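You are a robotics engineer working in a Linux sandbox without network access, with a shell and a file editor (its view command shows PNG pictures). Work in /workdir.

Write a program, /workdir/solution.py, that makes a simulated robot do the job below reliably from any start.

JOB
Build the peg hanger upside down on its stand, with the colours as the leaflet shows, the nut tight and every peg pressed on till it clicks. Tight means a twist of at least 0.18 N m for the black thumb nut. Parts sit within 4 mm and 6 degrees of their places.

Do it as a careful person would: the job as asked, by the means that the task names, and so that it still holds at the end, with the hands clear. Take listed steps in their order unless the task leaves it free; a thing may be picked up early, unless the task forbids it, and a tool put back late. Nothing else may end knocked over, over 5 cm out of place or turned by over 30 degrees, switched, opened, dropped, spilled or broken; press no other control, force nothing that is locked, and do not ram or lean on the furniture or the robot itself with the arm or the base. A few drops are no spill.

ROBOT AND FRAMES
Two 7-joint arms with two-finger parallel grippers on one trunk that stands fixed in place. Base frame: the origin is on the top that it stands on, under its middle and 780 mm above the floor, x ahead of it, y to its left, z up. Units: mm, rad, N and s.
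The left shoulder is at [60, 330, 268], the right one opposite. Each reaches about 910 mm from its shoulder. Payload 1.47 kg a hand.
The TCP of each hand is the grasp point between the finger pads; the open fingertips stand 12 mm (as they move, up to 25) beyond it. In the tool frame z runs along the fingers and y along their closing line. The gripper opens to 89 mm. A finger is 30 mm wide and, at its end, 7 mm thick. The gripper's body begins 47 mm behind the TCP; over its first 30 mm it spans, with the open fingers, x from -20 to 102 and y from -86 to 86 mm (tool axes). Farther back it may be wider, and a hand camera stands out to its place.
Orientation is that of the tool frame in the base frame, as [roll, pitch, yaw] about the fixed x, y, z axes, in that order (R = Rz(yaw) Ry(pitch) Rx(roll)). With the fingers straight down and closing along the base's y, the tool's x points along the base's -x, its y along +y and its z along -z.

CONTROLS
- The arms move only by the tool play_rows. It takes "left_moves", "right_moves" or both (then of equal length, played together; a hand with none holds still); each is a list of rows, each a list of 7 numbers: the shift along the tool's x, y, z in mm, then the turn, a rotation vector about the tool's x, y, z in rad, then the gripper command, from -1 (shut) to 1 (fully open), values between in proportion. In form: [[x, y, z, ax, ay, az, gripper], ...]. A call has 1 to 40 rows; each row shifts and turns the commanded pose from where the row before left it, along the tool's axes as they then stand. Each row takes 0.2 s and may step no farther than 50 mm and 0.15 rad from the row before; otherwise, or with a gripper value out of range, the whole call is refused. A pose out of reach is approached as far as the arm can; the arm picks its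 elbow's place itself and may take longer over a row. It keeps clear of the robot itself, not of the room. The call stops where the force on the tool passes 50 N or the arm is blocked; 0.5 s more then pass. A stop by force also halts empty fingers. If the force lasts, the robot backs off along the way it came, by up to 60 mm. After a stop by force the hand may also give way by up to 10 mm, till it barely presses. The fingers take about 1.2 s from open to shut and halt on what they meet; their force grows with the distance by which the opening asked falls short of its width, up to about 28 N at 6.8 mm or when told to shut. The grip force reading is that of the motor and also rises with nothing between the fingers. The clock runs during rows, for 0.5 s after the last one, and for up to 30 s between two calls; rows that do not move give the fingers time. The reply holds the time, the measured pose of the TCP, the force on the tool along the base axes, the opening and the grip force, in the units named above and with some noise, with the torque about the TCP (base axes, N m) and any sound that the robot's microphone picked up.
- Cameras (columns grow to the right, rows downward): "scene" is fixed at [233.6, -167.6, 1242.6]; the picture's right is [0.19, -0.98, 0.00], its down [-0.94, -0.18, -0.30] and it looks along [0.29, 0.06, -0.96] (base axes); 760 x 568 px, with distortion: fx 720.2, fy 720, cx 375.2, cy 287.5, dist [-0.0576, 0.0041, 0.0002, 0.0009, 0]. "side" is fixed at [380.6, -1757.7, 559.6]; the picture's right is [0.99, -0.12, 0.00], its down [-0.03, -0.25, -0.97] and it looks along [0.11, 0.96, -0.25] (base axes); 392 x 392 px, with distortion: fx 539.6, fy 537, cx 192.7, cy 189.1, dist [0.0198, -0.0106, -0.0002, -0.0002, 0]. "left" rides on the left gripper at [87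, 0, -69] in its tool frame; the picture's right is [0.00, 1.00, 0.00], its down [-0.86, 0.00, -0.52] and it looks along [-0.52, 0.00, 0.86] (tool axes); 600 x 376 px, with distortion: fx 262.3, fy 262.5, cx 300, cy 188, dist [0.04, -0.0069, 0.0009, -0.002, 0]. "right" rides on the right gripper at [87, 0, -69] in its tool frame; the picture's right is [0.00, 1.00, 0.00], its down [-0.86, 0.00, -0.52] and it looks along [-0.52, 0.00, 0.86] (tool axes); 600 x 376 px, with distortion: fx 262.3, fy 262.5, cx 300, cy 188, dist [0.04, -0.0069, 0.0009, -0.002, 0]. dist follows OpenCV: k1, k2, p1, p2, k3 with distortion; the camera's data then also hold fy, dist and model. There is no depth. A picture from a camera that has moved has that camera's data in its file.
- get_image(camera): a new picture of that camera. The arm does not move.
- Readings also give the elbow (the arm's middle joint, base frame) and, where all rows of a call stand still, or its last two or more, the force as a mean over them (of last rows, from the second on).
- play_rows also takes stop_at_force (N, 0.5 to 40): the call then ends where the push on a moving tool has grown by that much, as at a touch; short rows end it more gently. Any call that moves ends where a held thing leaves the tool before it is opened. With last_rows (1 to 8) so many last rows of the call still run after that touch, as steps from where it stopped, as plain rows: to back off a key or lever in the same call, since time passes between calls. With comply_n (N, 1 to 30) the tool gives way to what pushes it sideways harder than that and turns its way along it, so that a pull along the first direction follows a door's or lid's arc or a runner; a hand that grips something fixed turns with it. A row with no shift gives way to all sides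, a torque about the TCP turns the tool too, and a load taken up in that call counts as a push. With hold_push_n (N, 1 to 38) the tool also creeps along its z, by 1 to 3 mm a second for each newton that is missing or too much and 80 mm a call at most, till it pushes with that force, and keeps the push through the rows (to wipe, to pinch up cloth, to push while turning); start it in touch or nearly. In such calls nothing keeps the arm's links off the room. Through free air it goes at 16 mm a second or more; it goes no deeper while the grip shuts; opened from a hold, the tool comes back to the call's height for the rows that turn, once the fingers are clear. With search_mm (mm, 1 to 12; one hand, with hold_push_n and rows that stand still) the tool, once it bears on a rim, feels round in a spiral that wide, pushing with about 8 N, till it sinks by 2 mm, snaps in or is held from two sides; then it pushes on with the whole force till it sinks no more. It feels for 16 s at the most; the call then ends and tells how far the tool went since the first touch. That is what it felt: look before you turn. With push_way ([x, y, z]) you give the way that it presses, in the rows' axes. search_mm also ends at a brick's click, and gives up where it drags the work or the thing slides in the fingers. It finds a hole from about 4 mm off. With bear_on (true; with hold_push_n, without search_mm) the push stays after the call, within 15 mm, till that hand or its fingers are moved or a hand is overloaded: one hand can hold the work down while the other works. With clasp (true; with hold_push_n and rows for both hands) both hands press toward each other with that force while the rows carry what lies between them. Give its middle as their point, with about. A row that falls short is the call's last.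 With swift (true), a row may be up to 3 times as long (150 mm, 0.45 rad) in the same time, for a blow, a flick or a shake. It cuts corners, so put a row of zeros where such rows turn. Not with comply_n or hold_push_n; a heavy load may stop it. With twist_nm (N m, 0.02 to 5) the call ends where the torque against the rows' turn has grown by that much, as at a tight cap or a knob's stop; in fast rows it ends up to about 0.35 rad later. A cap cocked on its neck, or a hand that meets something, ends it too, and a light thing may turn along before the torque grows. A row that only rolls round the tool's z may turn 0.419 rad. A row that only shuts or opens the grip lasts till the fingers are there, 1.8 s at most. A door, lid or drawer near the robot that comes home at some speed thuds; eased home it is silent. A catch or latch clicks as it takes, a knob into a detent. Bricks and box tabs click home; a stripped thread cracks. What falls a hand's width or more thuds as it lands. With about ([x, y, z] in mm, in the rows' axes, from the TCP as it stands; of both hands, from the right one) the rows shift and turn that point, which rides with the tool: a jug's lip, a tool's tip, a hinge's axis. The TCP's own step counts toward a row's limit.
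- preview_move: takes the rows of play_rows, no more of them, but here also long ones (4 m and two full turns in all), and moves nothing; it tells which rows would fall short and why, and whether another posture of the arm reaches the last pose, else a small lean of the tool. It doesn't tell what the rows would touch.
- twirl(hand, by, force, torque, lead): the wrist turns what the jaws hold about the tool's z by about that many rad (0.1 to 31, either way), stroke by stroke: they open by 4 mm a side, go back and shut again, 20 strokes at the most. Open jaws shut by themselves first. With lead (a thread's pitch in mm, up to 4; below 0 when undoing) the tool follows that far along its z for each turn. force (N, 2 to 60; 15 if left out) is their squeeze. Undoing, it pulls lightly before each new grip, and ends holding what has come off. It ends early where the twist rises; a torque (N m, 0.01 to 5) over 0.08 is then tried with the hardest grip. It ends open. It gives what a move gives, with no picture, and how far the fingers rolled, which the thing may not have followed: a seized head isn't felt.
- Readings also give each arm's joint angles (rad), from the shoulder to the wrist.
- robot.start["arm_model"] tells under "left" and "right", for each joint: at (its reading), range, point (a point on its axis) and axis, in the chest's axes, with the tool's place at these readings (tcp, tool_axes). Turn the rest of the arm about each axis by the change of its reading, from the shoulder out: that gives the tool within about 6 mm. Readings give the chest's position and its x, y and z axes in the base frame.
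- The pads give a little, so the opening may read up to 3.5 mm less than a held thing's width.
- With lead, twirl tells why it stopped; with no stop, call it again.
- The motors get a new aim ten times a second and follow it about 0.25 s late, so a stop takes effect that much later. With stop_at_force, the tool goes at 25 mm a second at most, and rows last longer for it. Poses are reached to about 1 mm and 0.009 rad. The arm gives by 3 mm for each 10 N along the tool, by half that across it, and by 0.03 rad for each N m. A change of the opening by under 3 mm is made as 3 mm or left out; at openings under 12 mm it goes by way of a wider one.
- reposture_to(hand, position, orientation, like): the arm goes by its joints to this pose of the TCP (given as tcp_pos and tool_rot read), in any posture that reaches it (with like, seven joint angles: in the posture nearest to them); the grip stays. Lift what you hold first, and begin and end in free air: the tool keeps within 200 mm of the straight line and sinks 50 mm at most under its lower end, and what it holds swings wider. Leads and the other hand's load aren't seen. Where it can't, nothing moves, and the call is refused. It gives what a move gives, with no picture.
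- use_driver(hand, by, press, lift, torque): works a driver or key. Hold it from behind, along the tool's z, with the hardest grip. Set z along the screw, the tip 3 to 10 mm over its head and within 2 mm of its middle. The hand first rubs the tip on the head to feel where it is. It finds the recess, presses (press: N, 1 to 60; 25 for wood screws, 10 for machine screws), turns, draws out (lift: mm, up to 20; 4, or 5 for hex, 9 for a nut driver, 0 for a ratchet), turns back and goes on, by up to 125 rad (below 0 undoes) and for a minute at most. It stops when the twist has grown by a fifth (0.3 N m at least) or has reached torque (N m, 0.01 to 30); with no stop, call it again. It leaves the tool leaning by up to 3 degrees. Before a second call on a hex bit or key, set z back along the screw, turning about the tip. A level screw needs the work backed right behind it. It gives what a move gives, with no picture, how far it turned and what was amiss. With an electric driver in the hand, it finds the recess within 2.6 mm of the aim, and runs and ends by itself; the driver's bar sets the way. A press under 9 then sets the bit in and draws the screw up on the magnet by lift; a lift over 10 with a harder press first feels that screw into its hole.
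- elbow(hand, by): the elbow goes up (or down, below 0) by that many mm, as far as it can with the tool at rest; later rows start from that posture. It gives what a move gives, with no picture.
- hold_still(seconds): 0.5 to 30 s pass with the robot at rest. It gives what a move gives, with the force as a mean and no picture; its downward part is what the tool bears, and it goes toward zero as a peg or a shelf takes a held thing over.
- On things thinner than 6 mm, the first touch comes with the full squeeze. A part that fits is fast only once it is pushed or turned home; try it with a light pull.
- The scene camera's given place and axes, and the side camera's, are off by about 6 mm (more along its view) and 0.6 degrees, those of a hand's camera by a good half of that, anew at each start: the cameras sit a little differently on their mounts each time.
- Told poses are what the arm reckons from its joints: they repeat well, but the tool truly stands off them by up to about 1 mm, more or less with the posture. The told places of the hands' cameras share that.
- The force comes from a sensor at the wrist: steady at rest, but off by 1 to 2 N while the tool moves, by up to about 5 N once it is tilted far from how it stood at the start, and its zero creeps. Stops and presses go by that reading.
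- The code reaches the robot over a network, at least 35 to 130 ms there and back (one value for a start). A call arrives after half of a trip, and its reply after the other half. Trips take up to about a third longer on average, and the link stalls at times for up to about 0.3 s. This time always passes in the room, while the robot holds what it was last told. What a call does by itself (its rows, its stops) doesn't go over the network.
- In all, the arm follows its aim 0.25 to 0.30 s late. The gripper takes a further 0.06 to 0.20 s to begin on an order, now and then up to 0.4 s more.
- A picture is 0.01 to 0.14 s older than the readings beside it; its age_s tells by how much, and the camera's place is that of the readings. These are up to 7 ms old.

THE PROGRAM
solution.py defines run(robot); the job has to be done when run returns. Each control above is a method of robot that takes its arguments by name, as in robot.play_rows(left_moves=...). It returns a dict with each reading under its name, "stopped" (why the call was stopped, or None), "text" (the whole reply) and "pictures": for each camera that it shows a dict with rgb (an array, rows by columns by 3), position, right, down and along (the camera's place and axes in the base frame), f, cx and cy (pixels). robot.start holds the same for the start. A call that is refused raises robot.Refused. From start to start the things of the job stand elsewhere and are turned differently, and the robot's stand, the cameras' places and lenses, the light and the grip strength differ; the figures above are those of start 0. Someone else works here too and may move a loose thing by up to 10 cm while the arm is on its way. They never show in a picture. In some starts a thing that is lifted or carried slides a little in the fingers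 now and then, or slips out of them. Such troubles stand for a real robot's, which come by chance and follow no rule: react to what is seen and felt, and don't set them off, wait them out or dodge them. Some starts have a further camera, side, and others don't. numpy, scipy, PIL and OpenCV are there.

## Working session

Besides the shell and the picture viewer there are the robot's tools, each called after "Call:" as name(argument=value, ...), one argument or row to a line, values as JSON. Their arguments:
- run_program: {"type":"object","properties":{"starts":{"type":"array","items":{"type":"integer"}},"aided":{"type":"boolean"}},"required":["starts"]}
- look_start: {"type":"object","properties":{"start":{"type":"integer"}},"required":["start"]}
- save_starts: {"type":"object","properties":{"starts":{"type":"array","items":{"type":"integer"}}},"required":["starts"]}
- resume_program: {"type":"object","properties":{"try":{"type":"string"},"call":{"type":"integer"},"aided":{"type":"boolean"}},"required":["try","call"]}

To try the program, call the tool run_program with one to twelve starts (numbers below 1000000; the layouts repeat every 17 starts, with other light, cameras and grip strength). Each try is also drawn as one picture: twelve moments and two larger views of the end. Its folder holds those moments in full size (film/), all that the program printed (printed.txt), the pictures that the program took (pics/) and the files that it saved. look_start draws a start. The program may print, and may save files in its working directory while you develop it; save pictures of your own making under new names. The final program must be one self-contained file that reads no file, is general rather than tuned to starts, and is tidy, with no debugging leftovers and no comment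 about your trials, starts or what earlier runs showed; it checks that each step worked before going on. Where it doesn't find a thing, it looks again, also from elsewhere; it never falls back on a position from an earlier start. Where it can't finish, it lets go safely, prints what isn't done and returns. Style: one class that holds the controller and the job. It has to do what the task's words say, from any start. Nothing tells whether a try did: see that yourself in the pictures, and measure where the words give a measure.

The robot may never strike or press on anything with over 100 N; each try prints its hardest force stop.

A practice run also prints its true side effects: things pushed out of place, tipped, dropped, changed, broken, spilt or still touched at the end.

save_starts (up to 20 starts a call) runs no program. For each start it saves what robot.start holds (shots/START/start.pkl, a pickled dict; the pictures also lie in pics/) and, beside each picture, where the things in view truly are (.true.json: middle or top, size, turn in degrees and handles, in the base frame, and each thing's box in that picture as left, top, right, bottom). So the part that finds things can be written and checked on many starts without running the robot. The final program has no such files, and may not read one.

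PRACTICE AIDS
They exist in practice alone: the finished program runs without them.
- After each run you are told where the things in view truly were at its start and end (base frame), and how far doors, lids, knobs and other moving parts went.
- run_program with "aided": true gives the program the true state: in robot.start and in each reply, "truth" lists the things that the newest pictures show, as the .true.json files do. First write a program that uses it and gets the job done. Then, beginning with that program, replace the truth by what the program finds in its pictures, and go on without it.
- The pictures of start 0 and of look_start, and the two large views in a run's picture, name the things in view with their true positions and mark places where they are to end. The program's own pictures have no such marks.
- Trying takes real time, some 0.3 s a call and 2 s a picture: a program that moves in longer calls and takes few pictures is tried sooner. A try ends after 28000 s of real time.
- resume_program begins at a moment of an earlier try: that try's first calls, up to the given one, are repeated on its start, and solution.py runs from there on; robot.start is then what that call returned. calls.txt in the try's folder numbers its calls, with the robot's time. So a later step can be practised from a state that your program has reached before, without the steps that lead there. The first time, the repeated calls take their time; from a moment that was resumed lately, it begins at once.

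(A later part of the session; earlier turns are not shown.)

Call:
run_program(
  starts=[323,324,326,328,330,332,335,336,337,338,339,353],
  aided=true,
)

```text
start 323: the program ran to its end; ended at 1476 s after 679 calls; force stops 0; side effects: none; picture: runs/038_start323/film.png
truly, at the start (base frame, mm): grey hanger arm middle [337.0, -100.0, 19.0], turned 40.0 degrees; grey hanger arm middle [316.0, -219.0, 19.0], turned 25.0 degrees; grey hanger arm middle [331.0, -277.0, 19.0], turned 45.0 degrees; grey hanger arm middle [519.0, -176.0, 19.0], turned 55.0 degrees; green clamp disc middle [450.0, -135.0, 13.0], turned -34.0 degrees; black thumb nut middle [319.0, -397.0, 13.0], turned -112.0 degrees; yellow swivel peg middle [689.0, 32.0, 39.0], turned 45.0 degrees; yellow swivel peg middle [732.0, 74.0, 39.0], turned 44.0 degrees; yellow swivel peg middle [774.0, 117.0, 39.0], turned 44.0 degrees; yellow swivel peg middle [640.0, 82.0, 39.0], turned 45.0 degrees; blue swivel peg middle [682.0, 124.0, 39.0], turned 45.0 degrees; blue swivel peg middle [725.0, 166.0, 39.0], turned 44.0 degrees; blue swivel peg middle [590.0, 132.0, 39.0], turned 45.0 degrees; blue swivel peg middle [633.0, 174.0, 39.0], turned 45.0 degrees; red swivel peg middle [676.0, 216.0, 39.0], turned 45.0 degrees; spray nozzle middle [404.0, 641.0, 199.0], turned to 90.0 degrees (shut 0.0, open 90.0)
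truly, at the end (base frame, mm): grey hanger arm middle [570.0, -37.0, 99.0], turned 0.0 degrees; grey hanger arm middle [491.0, -117.0, 99.0], turned -90.0 degrees; grey hanger arm middle [410.0, -37.0, 99.0], turned -180.0 degrees; grey hanger arm middle [490.0, 44.0, 99.0], turned 90.0 degrees; green clamp disc middle [490.0, -37.0, 105.0], turned 119.0 degrees; black thumb nut middle [491.0, -37.0, 115.0], turned -61.0 degrees; yellow swivel peg middle [415.0, -37.0, 131.0], turned -1.0 degrees; yellow swivel peg middle [491.0, -112.0, 131.0], turned -91.0 degrees; yellow swivel peg middle [565.0, -37.0, 131.0], turned 0.0 degrees; yellow swivel peg middle [490.0, 39.0, 131.0], turned 90.0 degrees; blue swivel peg middle [490.0, 97.0, 131.0], turned 91.0 degrees; blue swivel peg middle [623.0, -38.0, 131.0], turned 1.0 degrees; blue swivel peg middle [357.0, -38.0, 131.0], turned -180.0 degrees; blue swivel peg middle [491.0, -170.0, 131.0], turned -91.0 degrees; red swivel peg middle [491.0, -37.0, 154.0], turned 45.0 degrees; spray head middle [418.0, 593.0, 111.0], turned -73.0 degrees
truly, parts that move: spray nozzle turns from 0 (shut) to 90 (open) degrees: 90 at the start, 90 to 90 on the way, 90 at the end
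The disc part slipped out of the fingers.
The peg hanger is built.
calls 635 pics 121 time 1475.9 cpu 68

start 324: the program ran to its end; ended at 1367 s after 604 calls; force stops 0; side effects: none; picture: runs/038_start324/film.png
truly, at the start (base frame, mm): grey hanger arm middle [529.0, -149.0, 19.0], turned -80.0 degrees; grey hanger arm middle [267.0, -314.0, 19.0], turned -45.0 degrees; grey hanger arm middle [339.0, -127.0, 19.0], turned 52.0 degrees; grey hanger arm middle [361.0, -255.0, 19.0], turned 45.0 degrees; green clamp disc middle [372.0, -328.0, 13.0], turned 96.0 degrees; black thumb nut middle [472.0, -292.0, 16.0], turned 24.0 degrees; yellow swivel peg middle [689.0, 32.0, 39.0], turned 45.0 degrees; yellow swivel peg middle [732.0, 74.0, 39.0], turned 44.0 degrees; yellow swivel peg middle [774.0, 116.0, 39.0], turned 44.0 degrees; yellow swivel peg middle [640.0, 82.0, 39.0], turned 45.0 degrees; blue swivel peg middle [683.0, 124.0, 39.0], turned 45.0 degrees; blue swivel peg middle [725.0, 166.0, 39.0], turned 44.0 degrees; blue swivel peg middle [590.0, 132.0, 39.0], turned 45.0 degrees; blue swivel peg middle [633.0, 174.0, 39.0], turned 45.0 degrees; red swivel peg middle [676.0, 216.0, 39.0], turned 44.0 degrees; leaflet middle [334.0, 100.0, 138.0], turned 48.0 degrees
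truly, at the end (base frame, mm): grey hanger arm middle [571.0, -38.0, 99.0], turned 0.0 degrees; grey hanger arm middle [491.0, 42.0, 99.0], turned 90.0 degrees; grey hanger arm middle [490.0, -117.0, 99.0], turned -91.0 degrees; grey hanger arm middle [411.0, -36.0, 99.0], turned 179.0 degrees; green clamp disc middle [491.0, -38.0, 105.0], turned -39.0 degrees; black thumb nut middle [491.0, -37.0, 115.0], turned 52.0 degrees; yellow swivel peg middle [416.0, -36.0, 131.0], turned -1.0 degrees; yellow swivel peg middle [490.0, -112.0, 131.0], turned -92.0 degrees; yellow swivel peg middle [566.0, -38.0, 131.0], turned 0.0 degrees; yellow swivel peg middle [491.0, 37.0, 131.0], turned 89.0 degrees; blue swivel peg middle [489.0, -170.0, 131.0], turned -91.0 degrees; blue swivel peg middle [624.0, -38.0, 131.0], turned 0.0 degrees; blue swivel peg middle [358.0, -35.0, 131.0], turned 178.0 degrees; blue swivel peg middle [491.0, 95.0, 131.0], turned 91.0 degrees; red swivel peg middle [491.0, -37.0, 154.0], turned 44.0 degrees; purple spray bottle middle [419.0, 590.0, 81.0], turned -73.0 degrees
The peg hanger is built.
calls 570 pics 111 time 1366.8 cpu 50

start 326: the program ran to its end; ended at 1720 s after 801 calls; force stops 0; side effects: none; picture: runs/038_start326/film.png
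truly, at the start (base frame, mm): grey hanger arm middle [256.0, -149.0, 19.0], turned 45.0 degrees; grey hanger arm middle [290.0, -196.0, 19.0], turned -149.0 degrees; grey hanger arm middle [414.0, -355.0, 19.0], turned -141.0 degrees; grey hanger arm middle [468.0, -114.0, 19.0], turned 149.0 degrees; green clamp disc middle [237.0, -328.0, 10.0], turned -96.0 degrees; black thumb nut middle [292.0, -272.0, 16.0], turned 140.0 degrees; yellow swivel peg middle [689.0, 32.0, 39.0], turned 45.0 degrees; yellow swivel peg middle [732.0, 74.0, 39.0], turned 45.0 degrees; yellow swivel peg middle [774.0, 117.0, 39.0], turned 45.0 degrees; yellow swivel peg middle [640.0, 82.0, 39.0], turned 45.0 degrees; blue swivel peg middle [682.0, 124.0, 39.0], turned 45.0 degrees; blue swivel peg middle [725.0, 166.0, 39.0], turned 43.0 degrees; blue swivel peg middle [590.0, 132.0, 39.0], turned 45.0 degrees; blue swivel peg middle [633.0, 174.0, 39.0], turned 45.0 degrees; red swivel peg middle [676.0, 216.0, 39.0], turned 45.0 degrees; leaflet middle [334.0, 101.0, 138.0], turned 47.0 degrees
truly, at the end (base frame, mm): grey hanger arm middle [489.0, -118.0, 99.0], turned -90.0 degrees; grey hanger arm middle [409.0, -38.0, 99.0], turned -180.0 degrees; grey hanger arm middle [490.0, 42.0, 99.0], turned 89.0 degrees; grey hanger arm middle [570.0, -37.0, 99.0], turned 0.0 degrees; green clamp disc middle [489.0, -37.0, 105.0], turned 84.0 degrees; black thumb nut middle [489.0, -38.0, 115.0], turned -96.0 degrees; yellow swivel peg middle [490.0, 37.0, 131.0], turned 89.0 degrees; yellow swivel peg middle [565.0, -37.0, 131.0], turned 0.0 degrees; yellow swivel peg middle [489.0, -113.0, 131.0], turned -90.0 degrees; yellow swivel peg middle [414.0, -38.0, 131.0], turned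 0.0 degrees; blue swivel peg middle [491.0, 95.0, 131.0], turned 91.0 degrees; blue swivel peg middle [490.0, -171.0, 131.0], turned -90.0 degrees; blue swivel peg middle [623.0, -37.0, 131.0], turned -179.0 degrees; blue swivel peg middle [356.0, -38.0, 131.0], turned 180.0 degrees; red swivel peg middle [489.0, -38.0, 154.0], turned 45.0 degrees; spray head middle [418.0, 593.0, 111.0], turned -73.0 degrees
The peg hanger is built.
calls 730 pics 151 time 1720.0 cpu 133

start 328: the program ran to its end; ended at 1353 s after 605 calls; force stops 0; side effects: none; picture: runs/038_start328/film.png
truly, at the start (base frame, mm): grey hanger arm middle [256.0, -149.0, 19.0], turned 45.0 degrees; grey hanger arm middle [555.0, -156.0, 19.0], turned 19.0 degrees; grey hanger arm middle [262.0, -240.0, 19.0], turned -127.0 degrees; grey hanger arm middle [379.0, -215.0, 19.0], turned -158.0 degrees; green clamp disc middle [380.0, -392.0, 13.0], turned -82.0 degrees; black thumb nut middle [344.0, -115.0, 16.0], turned 28.0 degrees; yellow swivel peg middle [689.0, 32.0, 39.0], turned 45.0 degrees; yellow swivel peg middle [732.0, 74.0, 39.0], turned 44.0 degrees; yellow swivel peg middle [774.0, 117.0, 39.0], turned 45.0 degrees; yellow swivel peg middle [640.0, 82.0, 39.0], turned 45.0 degrees; blue swivel peg middle [682.0, 124.0, 39.0], turned 45.0 degrees; blue swivel peg middle [725.0, 166.0, 39.0], turned 44.0 degrees; blue swivel peg middle [590.0, 132.0, 39.0], turned 45.0 degrees; blue swivel peg middle [633.0, 174.0, 39.0], turned 45.0 degrees; red swivel peg middle [676.0, 216.0, 39.0], turned 45.0 degrees; leaflet middle [334.0, 100.0, 138.0], turned 47.0 degrees
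truly, at the end (base frame, mm): grey hanger arm middle [571.0, -38.0, 99.0], turned -1.0 degrees; grey hanger arm middle [490.0, -117.0, 99.0], turned -91.0 degrees; grey hanger arm middle [411.0, -36.0, 99.0], turned 180.0 degrees; grey hanger arm middle [491.0, 42.0, 99.0], turned 91.0 degrees; green clamp disc middle [491.0, -37.0, 105.0], turned 9.0 degrees; black thumb nut middle [491.0, -37.0, 115.0], turned 62.0 degrees; yellow swivel peg middle [416.0, -36.0, 131.0], turned -1.0 degrees; yellow swivel peg middle [490.0, -112.0, 131.0], turned -91.0 degrees; yellow swivel peg middle [566.0, -38.0, 131.0], turned -1.0 degrees; yellow swivel peg middle [491.0, 37.0, 131.0], turned 91.0 degrees; blue swivel peg middle [490.0, 95.0, 131.0], turned 91.0 degrees; blue swivel peg middle [624.0, -39.0, 131.0], turned 0.0 degrees; blue swivel peg middle [490.0, -170.0, 131.0], turned 89.0 degrees; blue swivel peg middle [358.0, -36.0, 131.0], turned 179.0 degrees; red swivel peg middle [491.0, -37.0, 154.0], turned 42.0 degrees; spray head middle [418.0, 593.0, 111.0], turned -73.0 degrees
The peg hanger is built.
calls 571 pics 108 time 1352.6 cpu 45

start 330: the program ran to its end; ended at 1463 s after 636 calls; force stops 0; side effects: none; picture: runs/038_start330/film.png
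truly, at the start (base frame, mm): grey hanger arm middle [256.0, -149.0, 19.0], turned 45.0 degrees; grey hanger arm middle [266.0, -348.0, 17.0], turned 147.0 degrees; grey hanger arm middle [435.0, -147.0, 19.0], turned -68.0 degrees; grey hanger arm middle [441.0, -286.0, 19.0], turned -59.0 degrees; green clamp disc middle [286.0, -243.0, 13.0], turned 93.0 degrees; black thumb nut middle [362.0, -198.0, 16.0], turned 145.0 degrees; yellow swivel peg middle [689.0, 32.0, 39.0], turned 45.0 degrees; yellow swivel peg middle [732.0, 74.0, 39.0], turned 45.0 degrees; yellow swivel peg middle [774.0, 117.0, 39.0], turned 45.0 degrees; yellow swivel peg middle [640.0, 82.0, 39.0], turned 45.0 degrees; blue swivel peg middle [682.0, 124.0, 39.0], turned 45.0 degrees; blue swivel peg middle [725.0, 166.0, 39.0], turned 44.0 degrees; blue swivel peg middle [590.0, 132.0, 39.0], turned 45.0 degrees; blue swivel peg middle [633.0, 174.0, 39.0], turned 45.0 degrees; red swivel peg middle [676.0, 216.0, 39.0], turned 45.0 degrees; spray nozzle middle [404.0, 641.0, 199.0], turned to 90.0 degrees (shut 0.0, open 90.0)
truly, at the end (base frame, mm): grey hanger arm middle [489.0, -118.0, 99.0], turned -90.0 degrees; grey hanger arm middle [568.0, -38.0, 99.0], turned 0.0 degrees; grey hanger arm middle [409.0, -37.0, 99.0], turned 180.0 degrees; grey hanger arm middle [489.0, 42.0, 99.0], turned 90.0 degrees; green clamp disc middle [489.0, -37.0, 105.0], turned 153.0 degrees; black thumb nut middle [489.0, -38.0, 115.0], turned -87.0 degrees; yellow swivel peg middle [414.0, -37.0, 131.0], turned -4.0 degrees; yellow swivel peg middle [489.0, -113.0, 131.0], turned -90.0 degrees; yellow swivel peg middle [563.0, -38.0, 131.0], turned 0.0 degrees; yellow swivel peg middle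 [489.0, 37.0, 131.0], turned 90.0 degrees; blue swivel peg middle [356.0, -37.0, 131.0], turned 179.0 degrees; blue swivel peg middle [621.0, -38.0, 131.0], turned 0.0 degrees; blue swivel peg middle [489.0, -171.0, 131.0], turned 90.0 degrees; blue swivel peg middle [489.0, 95.0, 131.0], turned 91.0 degrees; red swivel peg middle [489.0, -38.0, 154.0], turned 44.0 degrees; spray head middle [418.0, 593.0, 111.0], turned -73.0 degrees
truly, parts that move: spray nozzle turns from 0 (shut) to 90 (open) degrees: 90 at the start, 90 to 90 on the way, 90 at the end
The peg hanger is built.
calls 596 pics 114 time 1463.3 cpu 93

start 332: the program ran to its end; ended at 2098 s after 927 calls; force stops 0; side effects: none; picture: runs/038_start332/film.png
truly, at the start (base frame, mm): grey hanger arm middle [410.0, -307.0, 19.0], turned 88.0 degrees; grey hanger arm middle [403.0, -131.0, 19.0], turned -63.0 degrees; grey hanger arm middle [247.0, -303.0, 19.0], turned -62.0 degrees; grey hanger arm middle [546.0, -200.0, 19.0], turned -156.0 degrees; green clamp disc middle [327.0, -204.0, 13.0], turned -30.0 degrees; black thumb nut middle [265.0, -245.0, 16.0], turned -135.0 degrees; yellow swivel peg middle [689.0, 32.0, 39.0], turned 45.0 degrees; yellow swivel peg middle [732.0, 74.0, 39.0], turned 44.0 degrees; yellow swivel peg middle [774.0, 117.0, 39.0], turned 45.0 degrees; yellow swivel peg middle [640.0, 82.0, 39.0], turned 45.0 degrees; blue swivel peg middle [682.0, 124.0, 39.0], turned 45.0 degrees; blue swivel peg middle [725.0, 166.0, 39.0], turned 44.0 degrees; blue swivel peg middle [590.0, 132.0, 39.0], turned 45.0 degrees; blue swivel peg middle [633.0, 174.0, 39.0], turned 45.0 degrees; red swivel peg middle [676.0, 216.0, 39.0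], turned 45.0 degrees; leaflet middle [334.0, 101.0, 138.0], turned 48.0 degrees
truly, at the end (base frame, mm): grey hanger arm middle [410.0, -37.0, 99.0], turned 179.0 degrees; grey hanger arm middle [489.0, -118.0, 99.0], turned -91.0 degrees; grey hanger arm middle [570.0, -39.0, 99.0], turned 0.0 degrees; grey hanger arm middle [495.0, 42.0, 99.0], turned 85.0 degrees; green clamp disc middle [490.0, -38.0, 105.0], turned -150.0 degrees; black thumb nut middle [490.0, -38.0, 115.0], turned 5.0 degrees; yellow swivel peg middle [694.0, 29.0, 40.0], turned 48.0 degrees; yellow swivel peg middle [495.0, 37.0, 131.0], turned -95.0 degrees; yellow swivel peg middle [415.0, -37.0, 131.0], turned -1.0 degrees; yellow swivel peg middle [431.0, 13.0, 16.0], turned 51.0 degrees; blue swivel peg middle [682.0, 123.0, 39.0], turned 45.0 degrees; blue swivel peg middle [724.0, 165.0, 39.0], turned 44.0 degrees; blue swivel peg middle [590.0, 130.0, 39.0], turned 45.0 degrees; blue swivel peg middle [633.0, 173.0, 39.0], turned 45.0 degrees; red swivel peg middle [490.0, -38.0, 154.0], turned 44.0 degrees; spray head middle [418.0, 593.0, 111.0], turned -73.0 degrees
Stopped: the yellow part could not be picked up.
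Not done: 2 x yellow not mounted, 4 x blue not mounted, arms not lined up.
calls 773 pics 212 time 2098.2 cpu 357

start 335: the program ran to its end; ended at 1400 s after 620 calls; force stops 0; side effects: none; picture: runs/038_start335/film.png
truly, at the start (base frame, mm): grey hanger arm middle [445.0, -113.0, 19.0], turned 164.0 degrees; grey hanger arm middle [291.0, -184.0, 19.0], turned 45.0 degrees; grey hanger arm middle [326.0, -220.0, 19.0], turned 45.0 degrees; grey hanger arm middle [299.0, -325.0, 19.0], turned -152.0 degrees; green clamp disc middle [367.0, -374.0, 13.0], turned -12.0 degrees; black thumb nut middle [524.0, -198.0, 16.0], turned -67.0 degrees; yellow swivel peg middle [689.0, 32.0, 39.0], turned 45.0 degrees; yellow swivel peg middle [732.0, 74.0, 39.0], turned 44.0 degrees; yellow swivel peg middle [774.0, 117.0, 39.0], turned 45.0 degrees; yellow swivel peg middle [640.0, 82.0, 39.0], turned 45.0 degrees; blue swivel peg middle [682.0, 124.0, 39.0], turned 45.0 degrees; blue swivel peg middle [725.0, 166.0, 39.0], turned 44.0 degrees; blue swivel peg middle [590.0, 132.0, 39.0], turned 45.0 degrees; blue swivel peg middle [633.0, 174.0, 39.0], turned 45.0 degrees; red swivel peg middle [676.0, 216.0, 39.0], turned 45.0 degrees; spray nozzle middle [404.0, 641.0, 199.0], turned to 90.0 degrees (shut 0.0, open 90.0)
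truly, at the end (base frame, mm): grey hanger arm middle [570.0, -37.0, 99.0], turned 0.0 degrees; grey hanger arm middle [490.0, -117.0, 99.0], turned -90.0 degrees; grey hanger arm middle [409.0, -38.0, 99.0], turned -179.0 degrees; grey hanger arm middle [489.0, 42.0, 99.0], turned 90.0 degrees; green clamp disc middle [489.0, -38.0, 105.0], turned 67.0 degrees; black thumb nut middle [490.0, -38.0, 115.0], turned -37.0 degrees; yellow swivel peg middle [415.0, -38.0, 131.0], turned 1.0 degrees; yellow swivel peg middle [490.0, -112.0, 131.0], turned -92.0 degrees; yellow swivel peg middle [565.0, -37.0, 131.0], turned -1.0 degrees; yellow swivel peg middle [489.0, 37.0, 131.0], turned 90.0 degrees; blue swivel peg middle [488.0, 95.0, 131.0], turned 91.0 degrees; blue swivel peg middle [623.0, -37.0, 131.0], turned 1.0 degrees; blue swivel peg middle [490.0, -170.0, 131.0], turned 89.0 degrees; blue swivel peg middle [357.0, -39.0, 131.0], turned 180.0 degrees; red swivel peg middle [490.0, -38.0, 154.0], turned 45.0 degrees; spray head middle [418.0, 593.0, 111.0], turned -73.0 degrees
truly, parts that move: spray nozzle turns from 0 (shut) to 90 (open) degrees: 90 at the start, 90 to 90 on the way, 90 at the end
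The peg hanger is built.
calls 585 pics 109 time 1399.5 cpu 49

start 336: the program ran to its end; ended at 1421 s after 635 calls; force stops 0; side effects: none; picture: runs/038_start336/film.png
truly, at the start (base frame, mm): grey hanger arm middle [463.0, -214.0, 19.0], turned -57.0 degrees; grey hanger arm middle [378.0, -105.0, 19.0], turned -131.0 degrees; grey hanger arm middle [326.0, -220.0, 19.0], turned 45.0 degrees; grey hanger arm middle [324.0, -366.0, 19.0], turned -58.0 degrees; green clamp disc middle [556.0, -127.0, 13.0], turned 144.0 degrees; black thumb nut middle [562.0, -232.0, 12.0], turned -178.0 degrees; yellow swivel peg middle [689.0, 32.0, 39.0], turned 45.0 degrees; yellow swivel peg middle [732.0, 74.0, 39.0], turned 44.0 degrees; yellow swivel peg middle [774.0, 117.0, 39.0], turned 45.0 degrees; yellow swivel peg middle [640.0, 82.0, 39.0], turned 45.0 degrees; blue swivel peg middle [682.0, 124.0, 39.0], turned 45.0 degrees; blue swivel peg middle [725.0, 166.0, 39.0], turned 44.0 degrees; blue swivel peg middle [590.0, 132.0, 39.0], turned 45.0 degrees; blue swivel peg middle [633.0, 174.0, 39.0], turned 45.0 degrees; red swivel peg middle [676.0, 216.0, 39.0], turned 45.0 degrees; spray nozzle middle [404.0, 641.0, 199.0], turned to 90.0 degrees (shut 0.0, open 90.0)
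truly, at the end (base frame, mm): grey hanger arm middle [489.0, 42.0, 99.0], turned 91.0 degrees; grey hanger arm middle [410.0, -37.0, 99.0], turned 179.0 degrees; grey hanger arm middle [569.0, -38.0, 99.0], turned 0.0 degrees; grey hanger arm middle [490.0, -118.0, 99.0], turned -90.0 degrees; green clamp disc middle [490.0, -38.0, 105.0], turned -49.0 degrees; black thumb nut middle [490.0, -37.0, 115.0], turned -147.0 degrees; yellow swivel peg middle [415.0, -37.0, 131.0], turned -1.0 degrees; yellow swivel peg middle [490.0, -113.0, 131.0], turned -90.0 degrees; yellow swivel peg middle [564.0, -38.0, 131.0], turned -1.0 degrees; yellow swivel peg middle [489.0, 37.0, 131.0], turned 90.0 degrees; blue swivel peg middle [489.0, 95.0, 131.0], turned 90.0 degrees; blue swivel peg middle [622.0, -39.0, 131.0], turned 0.0 degrees; blue swivel peg middle [357.0, -36.0, 131.0], turned 179.0 degrees; blue swivel peg middle [490.0, -171.0, 131.0], turned -90.0 degrees; red swivel peg middle [490.0, -37.0, 154.0], turned 44.0 degrees; folded brown cloth middle [741.0, 638.0, 119.0], its own corners [[757.0, 464.0, 117.0], [760.0, 471.0, 119.0], [757.0, 474.0, 121.0], [750.0, 476.0, 122.0]], 27% lying open
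truly, parts that move: spray nozzle turns from 0 (shut) to 90 (open) degrees: 90 at the start, 90 to 90 on the way, 90 at the end
The peg hanger is built.
calls 598 pics 112 time 1420.8 cpu 46

start 337: the program ran to its end; ended at 1502 s after 658 calls; force stops 0; side effects: none; picture: runs/038_start337/film.png
truly, at the start (base frame, mm): grey hanger arm middle [256.0, -149.0, 19.0], turned 45.0 degrees; grey hanger arm middle [381.0, -102.0, 19.0], turned -131.0 degrees; grey hanger arm middle [259.0, -322.0, 19.0], turned -66.0 degrees; grey hanger arm middle [419.0, -191.0, 19.0], turned -122.0 degrees; green clamp disc middle [287.0, -235.0, 13.0], turned -167.0 degrees; black thumb nut middle [490.0, -206.0, 16.0], turned 146.0 degrees; yellow swivel peg middle [689.0, 32.0, 39.0], turned 45.0 degrees; yellow swivel peg middle [732.0, 74.0, 39.0], turned 44.0 degrees; yellow swivel peg middle [774.0, 117.0, 39.0], turned 45.0 degrees; yellow swivel peg middle [640.0, 82.0, 39.0], turned 45.0 degrees; blue swivel peg middle [682.0, 124.0, 39.0], turned 45.0 degrees; blue swivel peg middle [725.0, 166.0, 39.0], turned 44.0 degrees; blue swivel peg middle [590.0, 132.0, 39.0], turned 45.0 degrees; blue swivel peg middle [633.0, 174.0, 39.0], turned 45.0 degrees; red swivel peg middle [676.0, 216.0, 39.0], turned 45.0 degrees; leaflet middle [334.0, 100.0, 138.0], turned 47.0 degrees
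truly, at the end (base frame, mm): grey hanger arm middle [570.0, -38.0, 99.0], turned 1.0 degrees; grey hanger arm middle [410.0, -38.0, 99.0], turned 180.0 degrees; grey hanger arm middle [490.0, -119.0, 99.0], turned -90.0 degrees; grey hanger arm middle [491.0, 42.0, 99.0], turned 90.0 degrees; green clamp disc middle [490.0, -38.0, 105.0], turned 0.0 degrees; black thumb nut middle [490.0, -38.0, 115.0], turned -177.0 degrees; yellow swivel peg middle [415.0, -38.0, 131.0], turned 0.0 degrees; yellow swivel peg middle [490.0, -114.0, 131.0], turned -90.0 degrees; yellow swivel peg middle [565.0, -38.0, 131.0], turned 1.0 degrees; yellow swivel peg middle [491.0, 37.0, 131.0], turned 90.0 degrees; blue swivel peg middle [490.0, -172.0, 131.0], turned -89.0 degrees; blue swivel peg middle [623.0, -38.0, 131.0], turned 1.0 degrees; blue swivel peg middle [357.0, -38.0, 131.0], turned 180.0 degrees; blue swivel peg middle [491.0, 95.0, 131.0], turned 91.0 degrees; red swivel peg middle [490.0, -38.0, 154.0], turned 43.0 degrees; spray head middle [418.0, 593.0, 111.0], turned -73.0 degrees
The arm part slipped out of the fingers.
The yellow part slipped out of the fingers.
The peg hanger is built.
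calls 616 pics 118 time 1502.0 cpu 62

start 338: the program ran to its end; ended at 1326 s after 606 calls; force stops 0; side effects: none; picture: runs/038_start338/film.png
truly, at the start (base frame, mm): grey hanger arm middle [256.0, -149.0, 19.0], turned 45.0 degrees; grey hanger arm middle [280.0, -227.0, 19.0], turned -132.0 degrees; grey hanger arm middle [417.0, -101.0, 19.0], turned 160.0 degrees; grey hanger arm middle [320.0, -281.0, 19.0], turned -133.0 degrees; green clamp disc middle [592.0, -176.0, 13.0], turned 88.0 degrees; black thumb nut middle [497.0, -244.0, 16.0], turned 62.0 degrees; yellow swivel peg middle [689.0, 32.0, 39.0], turned 45.0 degrees; yellow swivel peg middle [732.0, 74.0, 39.0], turned 45.0 degrees; yellow swivel peg middle [774.0, 117.0, 39.0], turned 45.0 degrees; yellow swivel peg middle [640.0, 82.0, 39.0], turned 45.0 degrees; blue swivel peg middle [682.0, 124.0, 39.0], turned 45.0 degrees; blue swivel peg middle [725.0, 166.0, 39.0], turned 44.0 degrees; blue swivel peg middle [590.0, 132.0, 39.0], turned 45.0 degrees; blue swivel peg middle [633.0, 174.0, 39.0], turned 45.0 degrees; red swivel peg middle [676.0, 216.0, 39.0], turned 45.0 degrees; leaflet middle [333.0, 101.0, 138.0], turned 48.0 degrees
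truly, at the end (base frame, mm): grey hanger arm middle [571.0, -38.0, 99.0], turned 0.0 degrees; grey hanger arm middle [492.0, -118.0, 99.0], turned -90.0 degrees; grey hanger arm middle [492.0, 42.0, 99.0], turned 89.0 degrees; grey hanger arm middle [411.0, -37.0, 99.0], turned 179.0 degrees; green clamp disc middle [492.0, -37.0, 105.0], turned -75.0 degrees; black thumb nut middle [491.0, -38.0, 115.0], turned 95.0 degrees; yellow swivel peg middle [416.0, -37.0, 131.0], turned -1.0 degrees; yellow swivel peg middle [492.0, -113.0, 131.0], turned -91.0 degrees; yellow swivel peg middle [566.0, -38.0, 131.0], turned 0.0 degrees; yellow swivel peg middle [492.0, 37.0, 131.0], turned 90.0 degrees; blue swivel peg middle [492.0, 95.0, 131.0], turned 91.0 degrees; blue swivel peg middle [624.0, -37.0, 131.0], turned 1.0 degrees; blue swivel peg middle [492.0, -171.0, 131.0], turned 90.0 degrees; blue swivel peg middle [358.0, -36.0, 131.0], turned 178.0 degrees; red swivel peg middle [491.0, -38.0, 154.0], turned 45.0 degrees; spray head middle [418.0, 593.0, 111.0], turned -73.0 degrees
The peg hanger is built.
calls 571 pics 107 time 1325.7 cpu 48

start 339: the program ran to its end; ended at 1348 s after 599 calls; force stops 0; side effects: none; picture: runs/038_start339/film.png
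truly, at the start (base frame, mm): grey hanger arm middle [431.0, -208.0, 19.0], turned -125.0 degrees; grey hanger arm middle [340.0, -147.0, 19.0], turned -127.0 degrees; grey hanger arm middle [326.0, -220.0, 19.0], turned 45.0 degrees; grey hanger arm middle [334.0, -360.0, 19.0], turned -47.0 degrees; green clamp disc middle [543.0, -133.0, 13.0], turned -172.0 degrees; black thumb nut middle [519.0, -217.0, 16.0], turned -31.0 degrees; yellow swivel peg middle [689.0, 32.0, 39.0], turned 45.0 degrees; yellow swivel peg middle [732.0, 74.0, 39.0], turned 44.0 degrees; yellow swivel peg middle [774.0, 117.0, 39.0], turned 45.0 degrees; yellow swivel peg middle [640.0, 82.0, 39.0], turned 45.0 degrees; blue swivel peg middle [682.0, 124.0, 39.0], turned 45.0 degrees; blue swivel peg middle [725.0, 166.0, 39.0], turned 44.0 degrees; blue swivel peg middle [591.0, 132.0, 39.0], turned 45.0 degrees; blue swivel peg middle [633.0, 174.0, 39.0], turned 45.0 degrees; red swivel peg middle [676.0, 216.0, 39.0], turned 45.0 degrees; spray nozzle middle [404.0, 641.0, 199.0], turned to 90.0 degrees (shut 0.0, open 90.0)
truly, at the end (base frame, mm): grey hanger arm middle [490.0, 42.0, 99.0], turned 90.0 degrees; grey hanger arm middle [411.0, -38.0, 99.0], turned -180.0 degrees; grey hanger arm middle [570.0, -38.0, 99.0], turned 0.0 degrees; grey hanger arm middle [490.0, -117.0, 99.0], turned -90.0 degrees; green clamp disc middle [490.0, -37.0, 105.0], turned -36.0 degrees; black thumb nut middle [490.0, -38.0, 115.0], turned 4.0 degrees; yellow swivel peg middle [416.0, -38.0, 131.0], turned 0.0 degrees; yellow swivel peg middle [490.0, -112.0, 131.0], turned -90.0 degrees; yellow swivel peg middle [565.0, -38.0, 131.0], turned 0.0 degrees; yellow swivel peg middle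 [490.0, 37.0, 131.0], turned 90.0 degrees; blue swivel peg middle [491.0, -170.0, 131.0], turned -91.0 degrees; blue swivel peg middle [623.0, -38.0, 131.0], turned 1.0 degrees; blue swivel peg middle [358.0, -38.0, 131.0], turned 180.0 degrees; blue swivel peg middle [490.0, 95.0, 131.0], turned 91.0 degrees; red swivel peg middle [490.0, -38.0, 154.0], turned 44.0 degrees; spray head middle [418.0, 593.0, 111.0], turned -73.0 degrees
truly, parts that move: spray nozzle turns from 0 (shut) to 90 (open) degrees: 90 at the start, 90 to 90 on the way, 90 at the end
The peg hanger is built.
calls 565 pics 106 time 1347.7 cpu 45

start 353: the program ran to its end; ended at 1342 s after 604 calls; force stops 0; side effects: none; picture: runs/038_start353/film.png
truly, at the start (base frame, mm): grey hanger arm middle [463.0, -214.0, 19.0], turned -57.0 degrees; grey hanger arm middle [378.0, -105.0, 19.0], turned -131.0 degrees; grey hanger arm middle [326.0, -220.0, 19.0], turned 45.0 degrees; grey hanger arm middle [324.0, -366.0, 19.0], turned -58.0 degrees; green clamp disc middle [556.0, -127.0, 13.0], turned 144.0 degrees; black thumb nut middle [562.0, -232.0, 12.0], turned -178.0 degrees; yellow swivel peg middle [689.0, 32.0, 39.0], turned 45.0 degrees; yellow swivel peg middle [732.0, 74.0, 39.0], turned 44.0 degrees; yellow swivel peg middle [774.0, 117.0, 39.0], turned 45.0 degrees; yellow swivel peg middle [640.0, 82.0, 39.0], turned 45.0 degrees; blue swivel peg middle [682.0, 124.0, 39.0], turned 45.0 degrees; blue swivel peg middle [725.0, 166.0, 39.0], turned 44.0 degrees; blue swivel peg middle [590.0, 132.0, 39.0], turned 45.0 degrees; blue swivel peg middle [633.0, 174.0, 39.0], turned 45.0 degrees; red swivel peg middle [676.0, 216.0, 39.0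], turned 45.0 degrees; spray nozzle middle [404.0, 641.0, 199.0], turned to 90.0 degrees (shut 0.0, open 90.0)
truly, at the end (base frame, mm): grey hanger arm middle [410.0, -37.0, 99.0], turned 180.0 degrees; grey hanger arm middle [569.0, -39.0, 99.0], turned -1.0 degrees; grey hanger arm middle [490.0, -118.0, 99.0], turned -90.0 degrees; grey hanger arm middle [490.0, 43.0, 99.0], turned 89.0 degrees; green clamp disc middle [490.0, -38.0, 105.0], turned 132.0 degrees; black thumb nut middle [489.0, -37.0, 115.0], turned -40.0 degrees; yellow swivel peg middle [415.0, -37.0, 131.0], turned -1.0 degrees; yellow swivel peg middle [490.0, -113.0, 131.0], turned -90.0 degrees; yellow swivel peg middle [564.0, -39.0, 131.0], turned 0.0 degrees; yellow swivel peg middle [490.0, 38.0, 131.0], turned 87.0 degrees; blue swivel peg middle [491.0, 96.0, 131.0], turned 91.0 degrees; blue swivel peg middle [622.0, -39.0, 131.0], turned -1.0 degrees; blue swivel peg middle [490.0, -171.0, 131.0], turned 89.0 degrees; blue swivel peg middle [357.0, -37.0, 131.0], turned 180.0 degrees; red swivel peg middle [489.0, -37.0, 154.0], turned 44.0 degrees; spray head middle [418.0, 593.0, 111.0], turned -73.0 degrees
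truly, parts that move: spray nozzle turns from 0 (shut) to 90 (open) degrees: 90 at the start, 90 to 90 on the way, 90 at the end
The peg hanger is built.
calls 570 pics 107 time 1342.2 cpu 45
```

```bash
cd /workdir/dev; python sm.py 038_start332 | cut -c1-3500; python sm.py 038_start326 | cut -c1-2500
```

```text
== 038_start332 Stopped: the yellow part could not be picked up. / Not done: 2 x yellow not mounted, 4 x blue not mounted, arms not lined up. / calls 773 pics 212 time 2098.2 cpu 357
~ ~ ~ at stand [-1.24  0.45  0.71] | arm@54: L-1 | arm@81: L5 f6 | arm@107: nohub L-1 | arm@132: EASE L2 | disc@158: L-0 | nut@182: nohub L-1 | straight@207: [ 1.3 0.2 -0.8 -0.2] -[-1. -1.1] [-0.2 0.2 -0.8 -0.3] -[-0.9 -1.1] T true-2 -2 -3 -3 h[-1.0] | tighten@221: twistTrue | red@254: ~ L1 snap26 | yellow@286: SLID(0.41/0.78 d[-0.9, 4.4, -9.9]) L10 f1 f1 off(0.17/0.67 d[-0.4, 8.0, -6.8]) L8 f1 f3 off(0.00/0.00 d[-0.5, 13.2, -3.7]) L4 f5 NOCLICK thud-0 NOTSIT:yellow NOTSIT:yellow PICKFAIL HUNT@345 NG NG ~ NG NG SLIDE_OUT@364 ~ PICKFAIL HUNT@367 NG NG ~ NG NG SLIDE_OUT@386 ~ PICKFAIL HUNT@387 NG NG ~ NG NG SLIDE_OUT@409 ~ PICKFAIL HUNT@410 NG NG ~ NG NG SLIDE_OUT@429 ~ PICKFAIL HUNT@430 NG NG ~ NG NG SLIDE_OUT@450 ~ PICKFAIL HUNT@451 NG NG ~ NG NG SLIDE_OUT@472 ~ PICKFAIL HUNT@473 L1 snap17 | yellow@505: L1 snap19 | yellow@535: NG NG ~ NG NG SLIDE_OUT@536 PICKFAIL HUNT@541 NG g(c148,pt90) PICKFAIL HUNT@562 NG NG ~ NG NG SLIDE_OUT@579 ~ PICKFAIL HUNT@580 NG NG ~ NG NG SLIDE_OUT@607 ~ PICKFAIL HUNT@608 NG NG ~ NG NG SLIDE_OUT@618 ~ PICKFAIL HUNT@626 g(c35,p-50) BAD[#646  would meet the robot's body; short by 8.0 mm and 0.122 rad)] EASE PICKFAIL PICKFAIL HUNT@658 ~ NG NG ~ NG NG SLIDE_OUT@701 ~ PICKFAIL HUNT@702 NG NG ~ NG NG SLIDE_OUT@721 ~ PICKFAIL HUNT@722 NG NG ~ NG NG SLIDE_OUT@734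 ~ PICKFAIL HUNT@735 NG NG ~ NG NG SLIDE_OUT@747 ~ PICKFAIL HUNT@748 NG NG ~ NG NG SLIDE_OUT@771 ~ PICKFAIL ~
== 038_start326 The peg hanger is built. / calls 730 pics 151 time 1720.0 cpu 133
~ ~ ~ at stand [ 0.34 -0.54  1.07] g(c95,p10) PICKFAIL HUNT@65 | arm@70: L-0 | arm@96: L7 f8 EASE | arm@124: EASE nohub L0 | arm@150: NG NG ~ NG NG SLIDE_OUT@151 ~ ~ PICKFAIL HUNT@153 ~ NG g(c112,p46) PICKFAIL NG NG ~ NG NG SLIDE_OUT@179 ~ PICKFAIL HUNT@186 g(c73,p55) BAD[#201 5 (row 5: the arm is stretched; short by 8.0 mm and 0.0 rad)] BAD[#202  (row 1: the arm is stretched; short by 11.0 mm and 0.0 rad)] L42 PUT_ASIDE@207 L-0 g(c34,p-10) L-0 NOTSIT:arm NOTSIT:arm PICKFAIL NG g(c129,pt90) PUT_ASIDE@263 L-4 HUNT@274 L-1 | disc@306: L-0 | nut@332: L5 f6 | straight@358: [ 2. 0.7 -0.2 -0.2] -[-0.1 -0.2] [-0.2 0.6 0. 0.3] -[-0.7 0.1] T true-2 -2 -2 -2 h[0.0] | tighten@372: twistTrue | red@405: ~ L1 snap21 | yellow@436: L7 f6 snap23 | yellow@466: ~ PICKFAIL HUNT@473 L1 snap17 | yellow@532: L1 snap25 | yellow@564: ~ g(c30,p-44) PICKFAIL HUNT@568 L1 snap21 | blue@605: L1 snap14 | blue@633: L1 snap30 | blue@665: L1 snap21 | blue@696: L1 snap26 | straight@729: [-0.6 0.6 0.4 0.5] -[-0.8 0.4] T true-1 0 0 0 h[0.0] ~
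```

```bash
cd /workdir/runs; awk '/> mount yellow call 286/,/#346 /' 038_start332/trace.txt | cut -c1-250 | sed -E 's/ j( -?[0-9.]+){7}//; s/ pic [0-9]+ [0-9.]+s$//'
```

```text
> mount yellow call 286
 > fetch yellow [32] call 286
  > pick yellowP(639.7 82.4 8.0 y46.9 t0.0)s0.99 [32] call 286
   = plan yellowP(639.7 82.4 8.0 y46.9 t0.0)s0.99 -> grasp(c0 o26 T(-0.0 -0.0 60.1 y-180.0 p-0 r0)) 
     #287 play_ t795 l [638.5, 82.8, 150.5] F [-0.2, -0.2, -0.2] w 25.8 
     #288 play_ t796 l [637.9, 82.9, 133.4] F [-0.1, 0.0, -0.1] w 25.8 
   = travel T(639.7 82.4 133.1 y-133.1 p0 r0) -> True 
   = examine yellow -> yellowP(639.2 80.7 8.4 y45.5 t0.0)s0.99 TRUE [639.0, 81.0, 39.0] y45.0 t0 d[-0.2  0.3  0.6]
     #290 play_ t798 l [638.0, 81.4, 124.3] F [-0.2, -0.3, 0.0] w 25.8 
     #291 play_ t800 l [638.3, 81.3, 87.8] F [-0.3, -0.1, 0.2] w 25.8 
     #292 play_ t802 l [637.9, 81.2, 69.0] F [0.1, 0.2, 0.0] w 25.8 
     #293 play_ t804 l [637.9, 81.2, 69.0] F [0.0, 0.2, 0.3] w 11.9 
   = grip_confirmed -> True fit(T(1.3 0.2 60.0 y-180.0 p1 r0) 0.86 n24)
     #295 play_ t805 l [637.9, 81.3, 80.9] F [-0.4, 0.1, 0.1] w 11.9 
     #296 play_ t807 l [638.2, 80.8, 133.7] F [-0.4, 0.1, 0.1] w 11.9 
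  < pick -> True 
 < fetch -> None 
 > insert [32] call 296
    #297 play_ t810 l [492.1, 36.5, 239.1] F [-0.4, -0.3, -0.1] w 11.9 
  = travel T(494.3 36.2 238.7 y-93.6 p-0 r0) -> True 
  = measure_grip . -> None 0.41 n11 0.78 n28 slid [ 5.8 -0.   2.4] now P(492.7 30.1 176.0 y86.6 t4.7)TRUE [492.0, 37.0, 196.0] y87.0 t0 d[-0.9  4.4 -9.9]
  = measure_built armP(494.4 41.6 88.8 y86.3 t0.0)s1.01 -> True fit(P(494.4 41.6 88.8 y86.3 t0.0) 0.95 n58)TRUE [494.0, 41.0, 99.0] y86.0 t0 d[-0.4 -0.6  0.2]
    #299 play_ t813 l [494.4, 37.7, 186.2] F [-0.4, -0.3, 0.0] w 11.9 
    #300 play_ t814 l [493.5, 38.2, 180.6] F [-0.1, 0.3, 0.1] w 11.9 
    #301 play_ t815 l [492.7, 38.1, 177.1] F [-0.3, 0.8, 0.0] w 11.9 
    #302 play_ t817 l [492.9, 38.0, 174.1] F [-0.3, 0.9, 2.6] w 11.9 
    #303 play_ t818 l [492.8, 38.1, 174.1] F [0.0, 0.4, 0.8] w 11.9 stopped in row 4 (left hand): touch
  = lower P(494.1 36.6 100.8 y86.3 t0.0) -> 9.90 
    #304 play_ t835 l [493.4, 39.1, 173.1] F [0.7, -1.7, 7.4] w 11.9 the left tool went since the first touch: [0.0, 1.0, -1.0]
  = feel_in -> 1.00 
    #305 play_ t852 l [493.7, 40.0, 172.1] F [0.1, -0.1, 8.5] w 11.9 the left tool went since the first touch: [0.4, 0.7, -1.0]
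  = feel_in -> 1.00 
    #306 play_ t854 l [491.7, 41.0, 176.5] F [-0.3, 0.2, 0.3] w 11.9 
    #307 play_ t855 l [493.4, 33.3, 242.2] F [-0.1, -0.2, -0.3] w 11.9 
  = measure_grip . -> None 0.17 n6 0.67 n18 slid [-8.   0.3 -1.1] now P(494.4 32.0 178.8 y86.3 t0.1)TRUE [494.0, 40.0, 202.0] y86.0 t14 d[-0.4  8.  -6.8]
  = measure_built armP(492.7 42.2 88.8 y87.4 t0.0)s1.01 -> True fit(P(492.7 42.2 88.8 y87.4 t0.0) 0.94 n65)TRUE [492.0, 42.0, 99.0] y88.0 t0 d[-0.7 -0.2  0.2]
    #309 play_ t859 l [490.7, 37.9, 185.7] F [-0.2, -0.2, 0.1] w 11.9 
    #310 play_ t860 l [490.0, 38.3, 180.1] F [-0.4, -0.3, 0.0] w 11.9 
    #311 play_ t861 l [490.8, 39.3, 177.0] F [-0.2, 0.0, -0.2] w 11.9 
    #312 play_ t863 l [490.7, 37.9, 173.7] F [-0.2, 0.1, -0.2] w 11.9 
    #313 play_ t864 l [490.8, 37.6, 172.1] F [0.0, -0.1, 0.5] w 11.9 stopped in row 5 (left hand): touch
  = lower P(491.7 37.2 100.8 y87.4 t0.0) -> 7.89 
    #314 play_ t881 l [489.6, 36.4, 170.9] F [0.1, -2.6, 7.4] w 11.9 the left tool went since the first touch: [-1.7, -1.0, -1.3]
  = feel_in -> 1.20 
    #315 play_ t898 l [490.8, 37.5, 168.2] F [-1.5, 0.9, 8.0] w 11.9 the left tool went since the first touch: [1.1, 1.2, -2.7]
  = feel_in -> 2.70 
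    #316 play_ t900 l [489.5, 38.2, 176.5] F [-0.3, 0.0, -0.2] w 11.9 
    #317 play_ t902 l [491.4, 33.1, 242.1] F [-0.2, -0.3, -0.3] w 11.9 
  = measure_grip . -> None 0.00 n0 0.00 n0 slid [0. 0. 0.] now P(492.5 31.8 178.7 y87.6 t0.1)TRUE [492.0, 45.0, 205.0] y88.0 t28 d[-0.5 13.2 -3.7]
  = measure_built armP(494.6 42.5 88.8 y86.0 t0.0)s1.01 -> True fit(P(494.6 42.5 88.8 y86.0 t0.0) 0.94 n65)TRUE [494.0, 43.0, 99.0] y86.0 t0 d[-0.6  0.5  0.2]
    #319 play_ t905 l [494.4, 39.6, 186.3] F [-0.2, 0.2, -0.2] w 11.9 
    #320 play_ t906 l [493.8, 38.5, 180.5] F [-0.1, 0.0, 0.1] w 11.9 
    #321 play_ t908 l [493.9, 38.7, 176.8] F [-0.2, -0.2, 0.2] w 11.9 
    #322 play_ t909 l [494.0, 38.3, 173.4] F [0.0, -0.2, 0.0] w 11.9 
    #323 play_ t912 l [494.0, 38.3, 168.0] F [0.0, -0.3, 0.7] w 11.9 stopped in row 9 (left hand): touch
  = lower P(495.1 37.4 100.8 y86.0 t0.0) -> 3.77 
    #324 play_ t929 l [491.9, 36.3, 162.9] F [-1.4, -3.4, 8.4] w 11.9 the left tool went since the first touch: [-2.5, -1.8, -5.2]
  = feel_in -> 5.10 
 < insert -> seatP(494.3 37.5 100.8 y86.0 t0.0) 
 > press call 324
    #325 play_ t930 l [492.5, 36.1, 162.5] F [-2.1, -2.9, 12.8] w 11.9 
    #326 play_ t931 l [492.9, 35.1, 161.8] F [-1.7, -3.8, 15.7] w 11.9 
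    #327 play_ t932 l [492.5, 33.1, 159.4] F [-1.3, -5.9, 17.2] w 11.9 
    #328 play_ t934 l [492.5, 30.5, 156.4] F [-1.9, -7.6, 17.4] w 11.9 
    #329 play_ t935 l [491.3, 40.6, 156.3] F [0.0, -0.6, -0.3] w 11.9 
 < press -> False 
   #330 play_ t936 l [491.0, 40.4, 157.3] F [-0.3, -0.2, -0.2] w 24.1 heard: thud
   #331 play_ t938 l [491.6, 40.3, 177.2] F [-0.1, 0.0, -0.4] w 24.1 
   #332 play_ t940 l [490.8, 35.6, 231.6] F [-0.1, 0.0, -0.1] w 24.1 
 = release -> yellowP(492.2 39.4 92.9 y86.1 t0.2)s0.99 
 > inspect call 332
    #333 play_ t943 l [475.2, -54.7, 219.1] F [-0.2, 0.2, -0.1] w 88.4 
  = travel T(476.3 -54.6 218.4 y-130.4 p0 r-0) -> True 
    #335 play_ t949 l [503.9, -19.2, 217.9] F [0.1, -0.1, 0.0] w 88.4 
  = travel T(505.1 -19.4 218.4 y49.6 p0 r-0) -> True 
  = measure_hanger [. .] -> None fit(P(490.7 -37.0 88.9 y89.6 t0.0) 0.66 n556) fit(P(490.3 -37.7 88.9 y89.9 t0.0) 0.74 n625)
  = sits armP(495.2 42.0 88.6 y84.9 t0.0)s1.01 -> True fit(P(495.2 42.0 88.6 y84.9 t0.0) 0.82 n133)TRUE [495.0, 43.0, 99.0] y85.0 t0 d[-0.2  1.   0.4]
  = sits armP(410.5 -36.6 88.8 y178.8 t0.0)s1.02 -> True fit(P(410.5 -36.6 88.8 y178.8 t0.0) 0.77 n171)TRUE [411.0, -37.0, 99.0] y179.0 t0 d[ 0.5 -0.4  0.2]
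  = sits armP(489.4 -117.2 88.7 y-90.9 t0.0)s1.04 -> True fit(P(489.4 -117.2 88.7 y-90.9 t0.0) 0.97 n228)TRUE [489.0, -118.0, 99.0] y-91.0 t0 d[-0.4 -0.8  0.3]
  = sits armP(570.2 -37.7 88.8 y-0.1 t0.0)s1.03 -> True fit(P(570.2 -37.7 88.8 y-0.1 t0.0) 0.97 n214)TRUE [570.0, -38.0, 99.0] y0.0 t0 d[-0.2 -0.3  0.2]
  = sits discP(490.4 -37.4 100.9 y-73.5 t0.0)s1.03 -> True fit(P(490.4 -37.4 100.9 y-73.5 t0.0) 0.70 n68)TRUE [491.0, -37.0, 105.0] y-150.0 t0 d[0.6 0.4 0.1]
  = sits nutP(490.2 -37.7 108.9 y44.8 t0.0)s1.06 -> True fit(P(490.2 -37.7 108.9 y44.8 t0.0) 1.00 n32)TRUE [490.0, -38.0, 115.0] y6.0 t0 d[-0.2 -0.3 -0.4]
  = sits redP(490.1 -37.7 123.8 y44.9 t0.0)s0.90 -> True fit(P(490.1 -37.7 123.8 y44.9 t0.0) 1.00 n105)TRUE [490.0, -38.0, 154.0] y44.0 t0 d[-0.1 -0.3  0.2]
  = sits yellowP(494.8 37.1 100.6 y84.9 t0.0)s0.99 -> False fit(P(494.8 32.6 100.8 y84.9 t0.9) 0.03 n3)TRUE [431.0, 13.0, 16.0] y51.0 t91 d[ -63.8  -24.1 -114.6]
    #337 play_ t954 l [507.5, -51.2, 218.7] F [-0.3, 0.0, -0.3] w 88.4 
  = travel T(508.3 -51.4 218.4 y-40.4 p0 r-0) -> True 
    #339 play_ t959 l [461.4, -34.5, 218.2] F [0.1, 0.0, 0.1] w 88.4 
  = travel T(462.2 -34.3 218.4 y99.6 p0 r-0) -> True 
  = measure_hanger [4] -> None fit(P(490.7 -37.0 88.9 y89.9 t0.0) 0.73 n1190) fit(P(490.5 -37.8 88.9 y89.9 t0.0) 0.85 n1388)
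  = sits armP(495.6 42.1 88.8 y84.7 t0.0)s1.01 -> True fit(P(495.6 42.1 88.8 y84.7 t0.0) 0.85 n218)TRUE [495.0, 43.0, 99.0] y85.0 t0 d[-0.6  0.9  0.2]
  = sits armP(410.7 -36.6 88.7 y178.8 t0.0)s1.02 -> True fit(P(410.7 -36.6 88.7 y178.8 t0.0) 0.79 n343)TRUE [411.0, -37.0, 99.0] y179.0 t0 d[ 0.3 -0.4  0.3]
  = sits armP(489.7 -117.3 88.4 y-90.9 t0.0)s1.04 -> True fit(P(489.7 -117.3 88.4 y-90.9 t0.0) 0.96 n441)TRUE [489.0, -118.0, 99.0] y-91.0 t0 d[-0.7 -0.7  0.6]
  = sits armP(570.3 -37.9 88.5 y-0.2 t0.0)s1.03 -> True fit(P(570.3 -37.9 88.5 y-0.2 t0.0) 0.95 n455)TRUE [570.0, -38.0, 99.0] y0.0 t0 d[-0.3 -0.1  0.5]
  = sits discP(490.7 -37.2 100.8 y-73.4 t0.0)s1.03 -> True fit(P(490.7 -37.2 100.8 y-73.4 t0.0) 0.67 n132)TRUE [491.0, -37.0, 105.0] y-150.0 t0 d[0.3 0.2 0.2]
  = sits nutP(490.3 -37.7 108.9 y44.9 t0.0)s1.06 -> True fit(P(490.3 -37.7 108.9 y44.9 t0.0) 0.95 n57)TRUE [490.0, -38.0, 115.0] y6.0 t0 d[-0.3 -0.3 -0.4]
  = sits redP(490.2 -37.7 123.8 y44.8 t0.0)s0.90 -> True fit(P(490.2 -37.7 123.8 y44.8 t0.0) 0.96 n204)TRUE [490.0, -38.0, 154.0] y44.0 t0 d[-0.2 -0.3  0.2]
  = sits yellowP(495.1 37.1 100.8 y84.7 t0.0)s0.99 -> False fit(P(495.2 32.7 100.9 y84.7 t0.8) 0.02 n3)TRUE [431.0, 13.0, 16.0] y51.0 t91 d[ -64.1  -24.1 -114.8]
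   skews [-5.  -0.9 -0.6  0.1] stray - hub [-0.7 -0.4] TRUE [(0, -5), (1, -1), (2, -1), (3, 0)] [0.0]
 < inspect -> None 
 > fetch yellow [32] call 340
  > pick yellowP(495.1 37.1 100.8 y84.7 t0.0)s0.99 [32] call 340
   = plan yellowP(495.1 37.1 100.8 y84.7 t0.0)s0.99 -> grasp(c0 o26 T(-0.0 -0.0 60.1 y-180.0 p-0 r-0)) 
     #341 play_ t968 l [493.7, 37.4, 226.2] F [-0.2, 0.0, -0.2] w 25.5 
   = travel T(495.1 37.1 225.9 y-95.3 p0 r-0) -> True 
   = examine yellow -> None 
   = find yellow -> None yellowP(730.1 72.7 8.6 y40.3 t0.0)s1.04 TRUE [731.0, 73.0, 39.0] y44.0 t0 d[0.9 0.3 0.4] yellowP(688.4 31.0 8.4 y39.8 t0.0)s1.04 TRUE [688.0, 31.0, 39.0] y45.0 t0 d[-0.4 -0.   0.6] yellowP(412.8 -9.6 15.9 y153.6 t90.0)s0.96 T
     #343 play_ t972 l [341.9, 38.0, 255.0] F [-0.2, 0.4, -0.1] w 88.7 
     #344 play_ t974 l [341.7, 38.9, 224.3] F [0.2, 0.2, 0.1] w 88.7 
   = travel T(343.2 38.7 223.1 y-45.8 p25 r-0) -> True 
   = find yellow -> None yellowP(413.0 -10.1 16.0 y-68.8 t90.0)s1.00 TRUE [431.0, 13.0, 16.0] y51.0 t91 d[-0.9 -0.3  0. ]
  < pick -> False 
  > hunt yellow T(343.0 38.6 223.6 y-46.1 p25 r0) call 345
     #346 play_ t979 l [374.9, -77.4, 255.5] F [-0.1, -0.1, 0.0] w 88.7 
```

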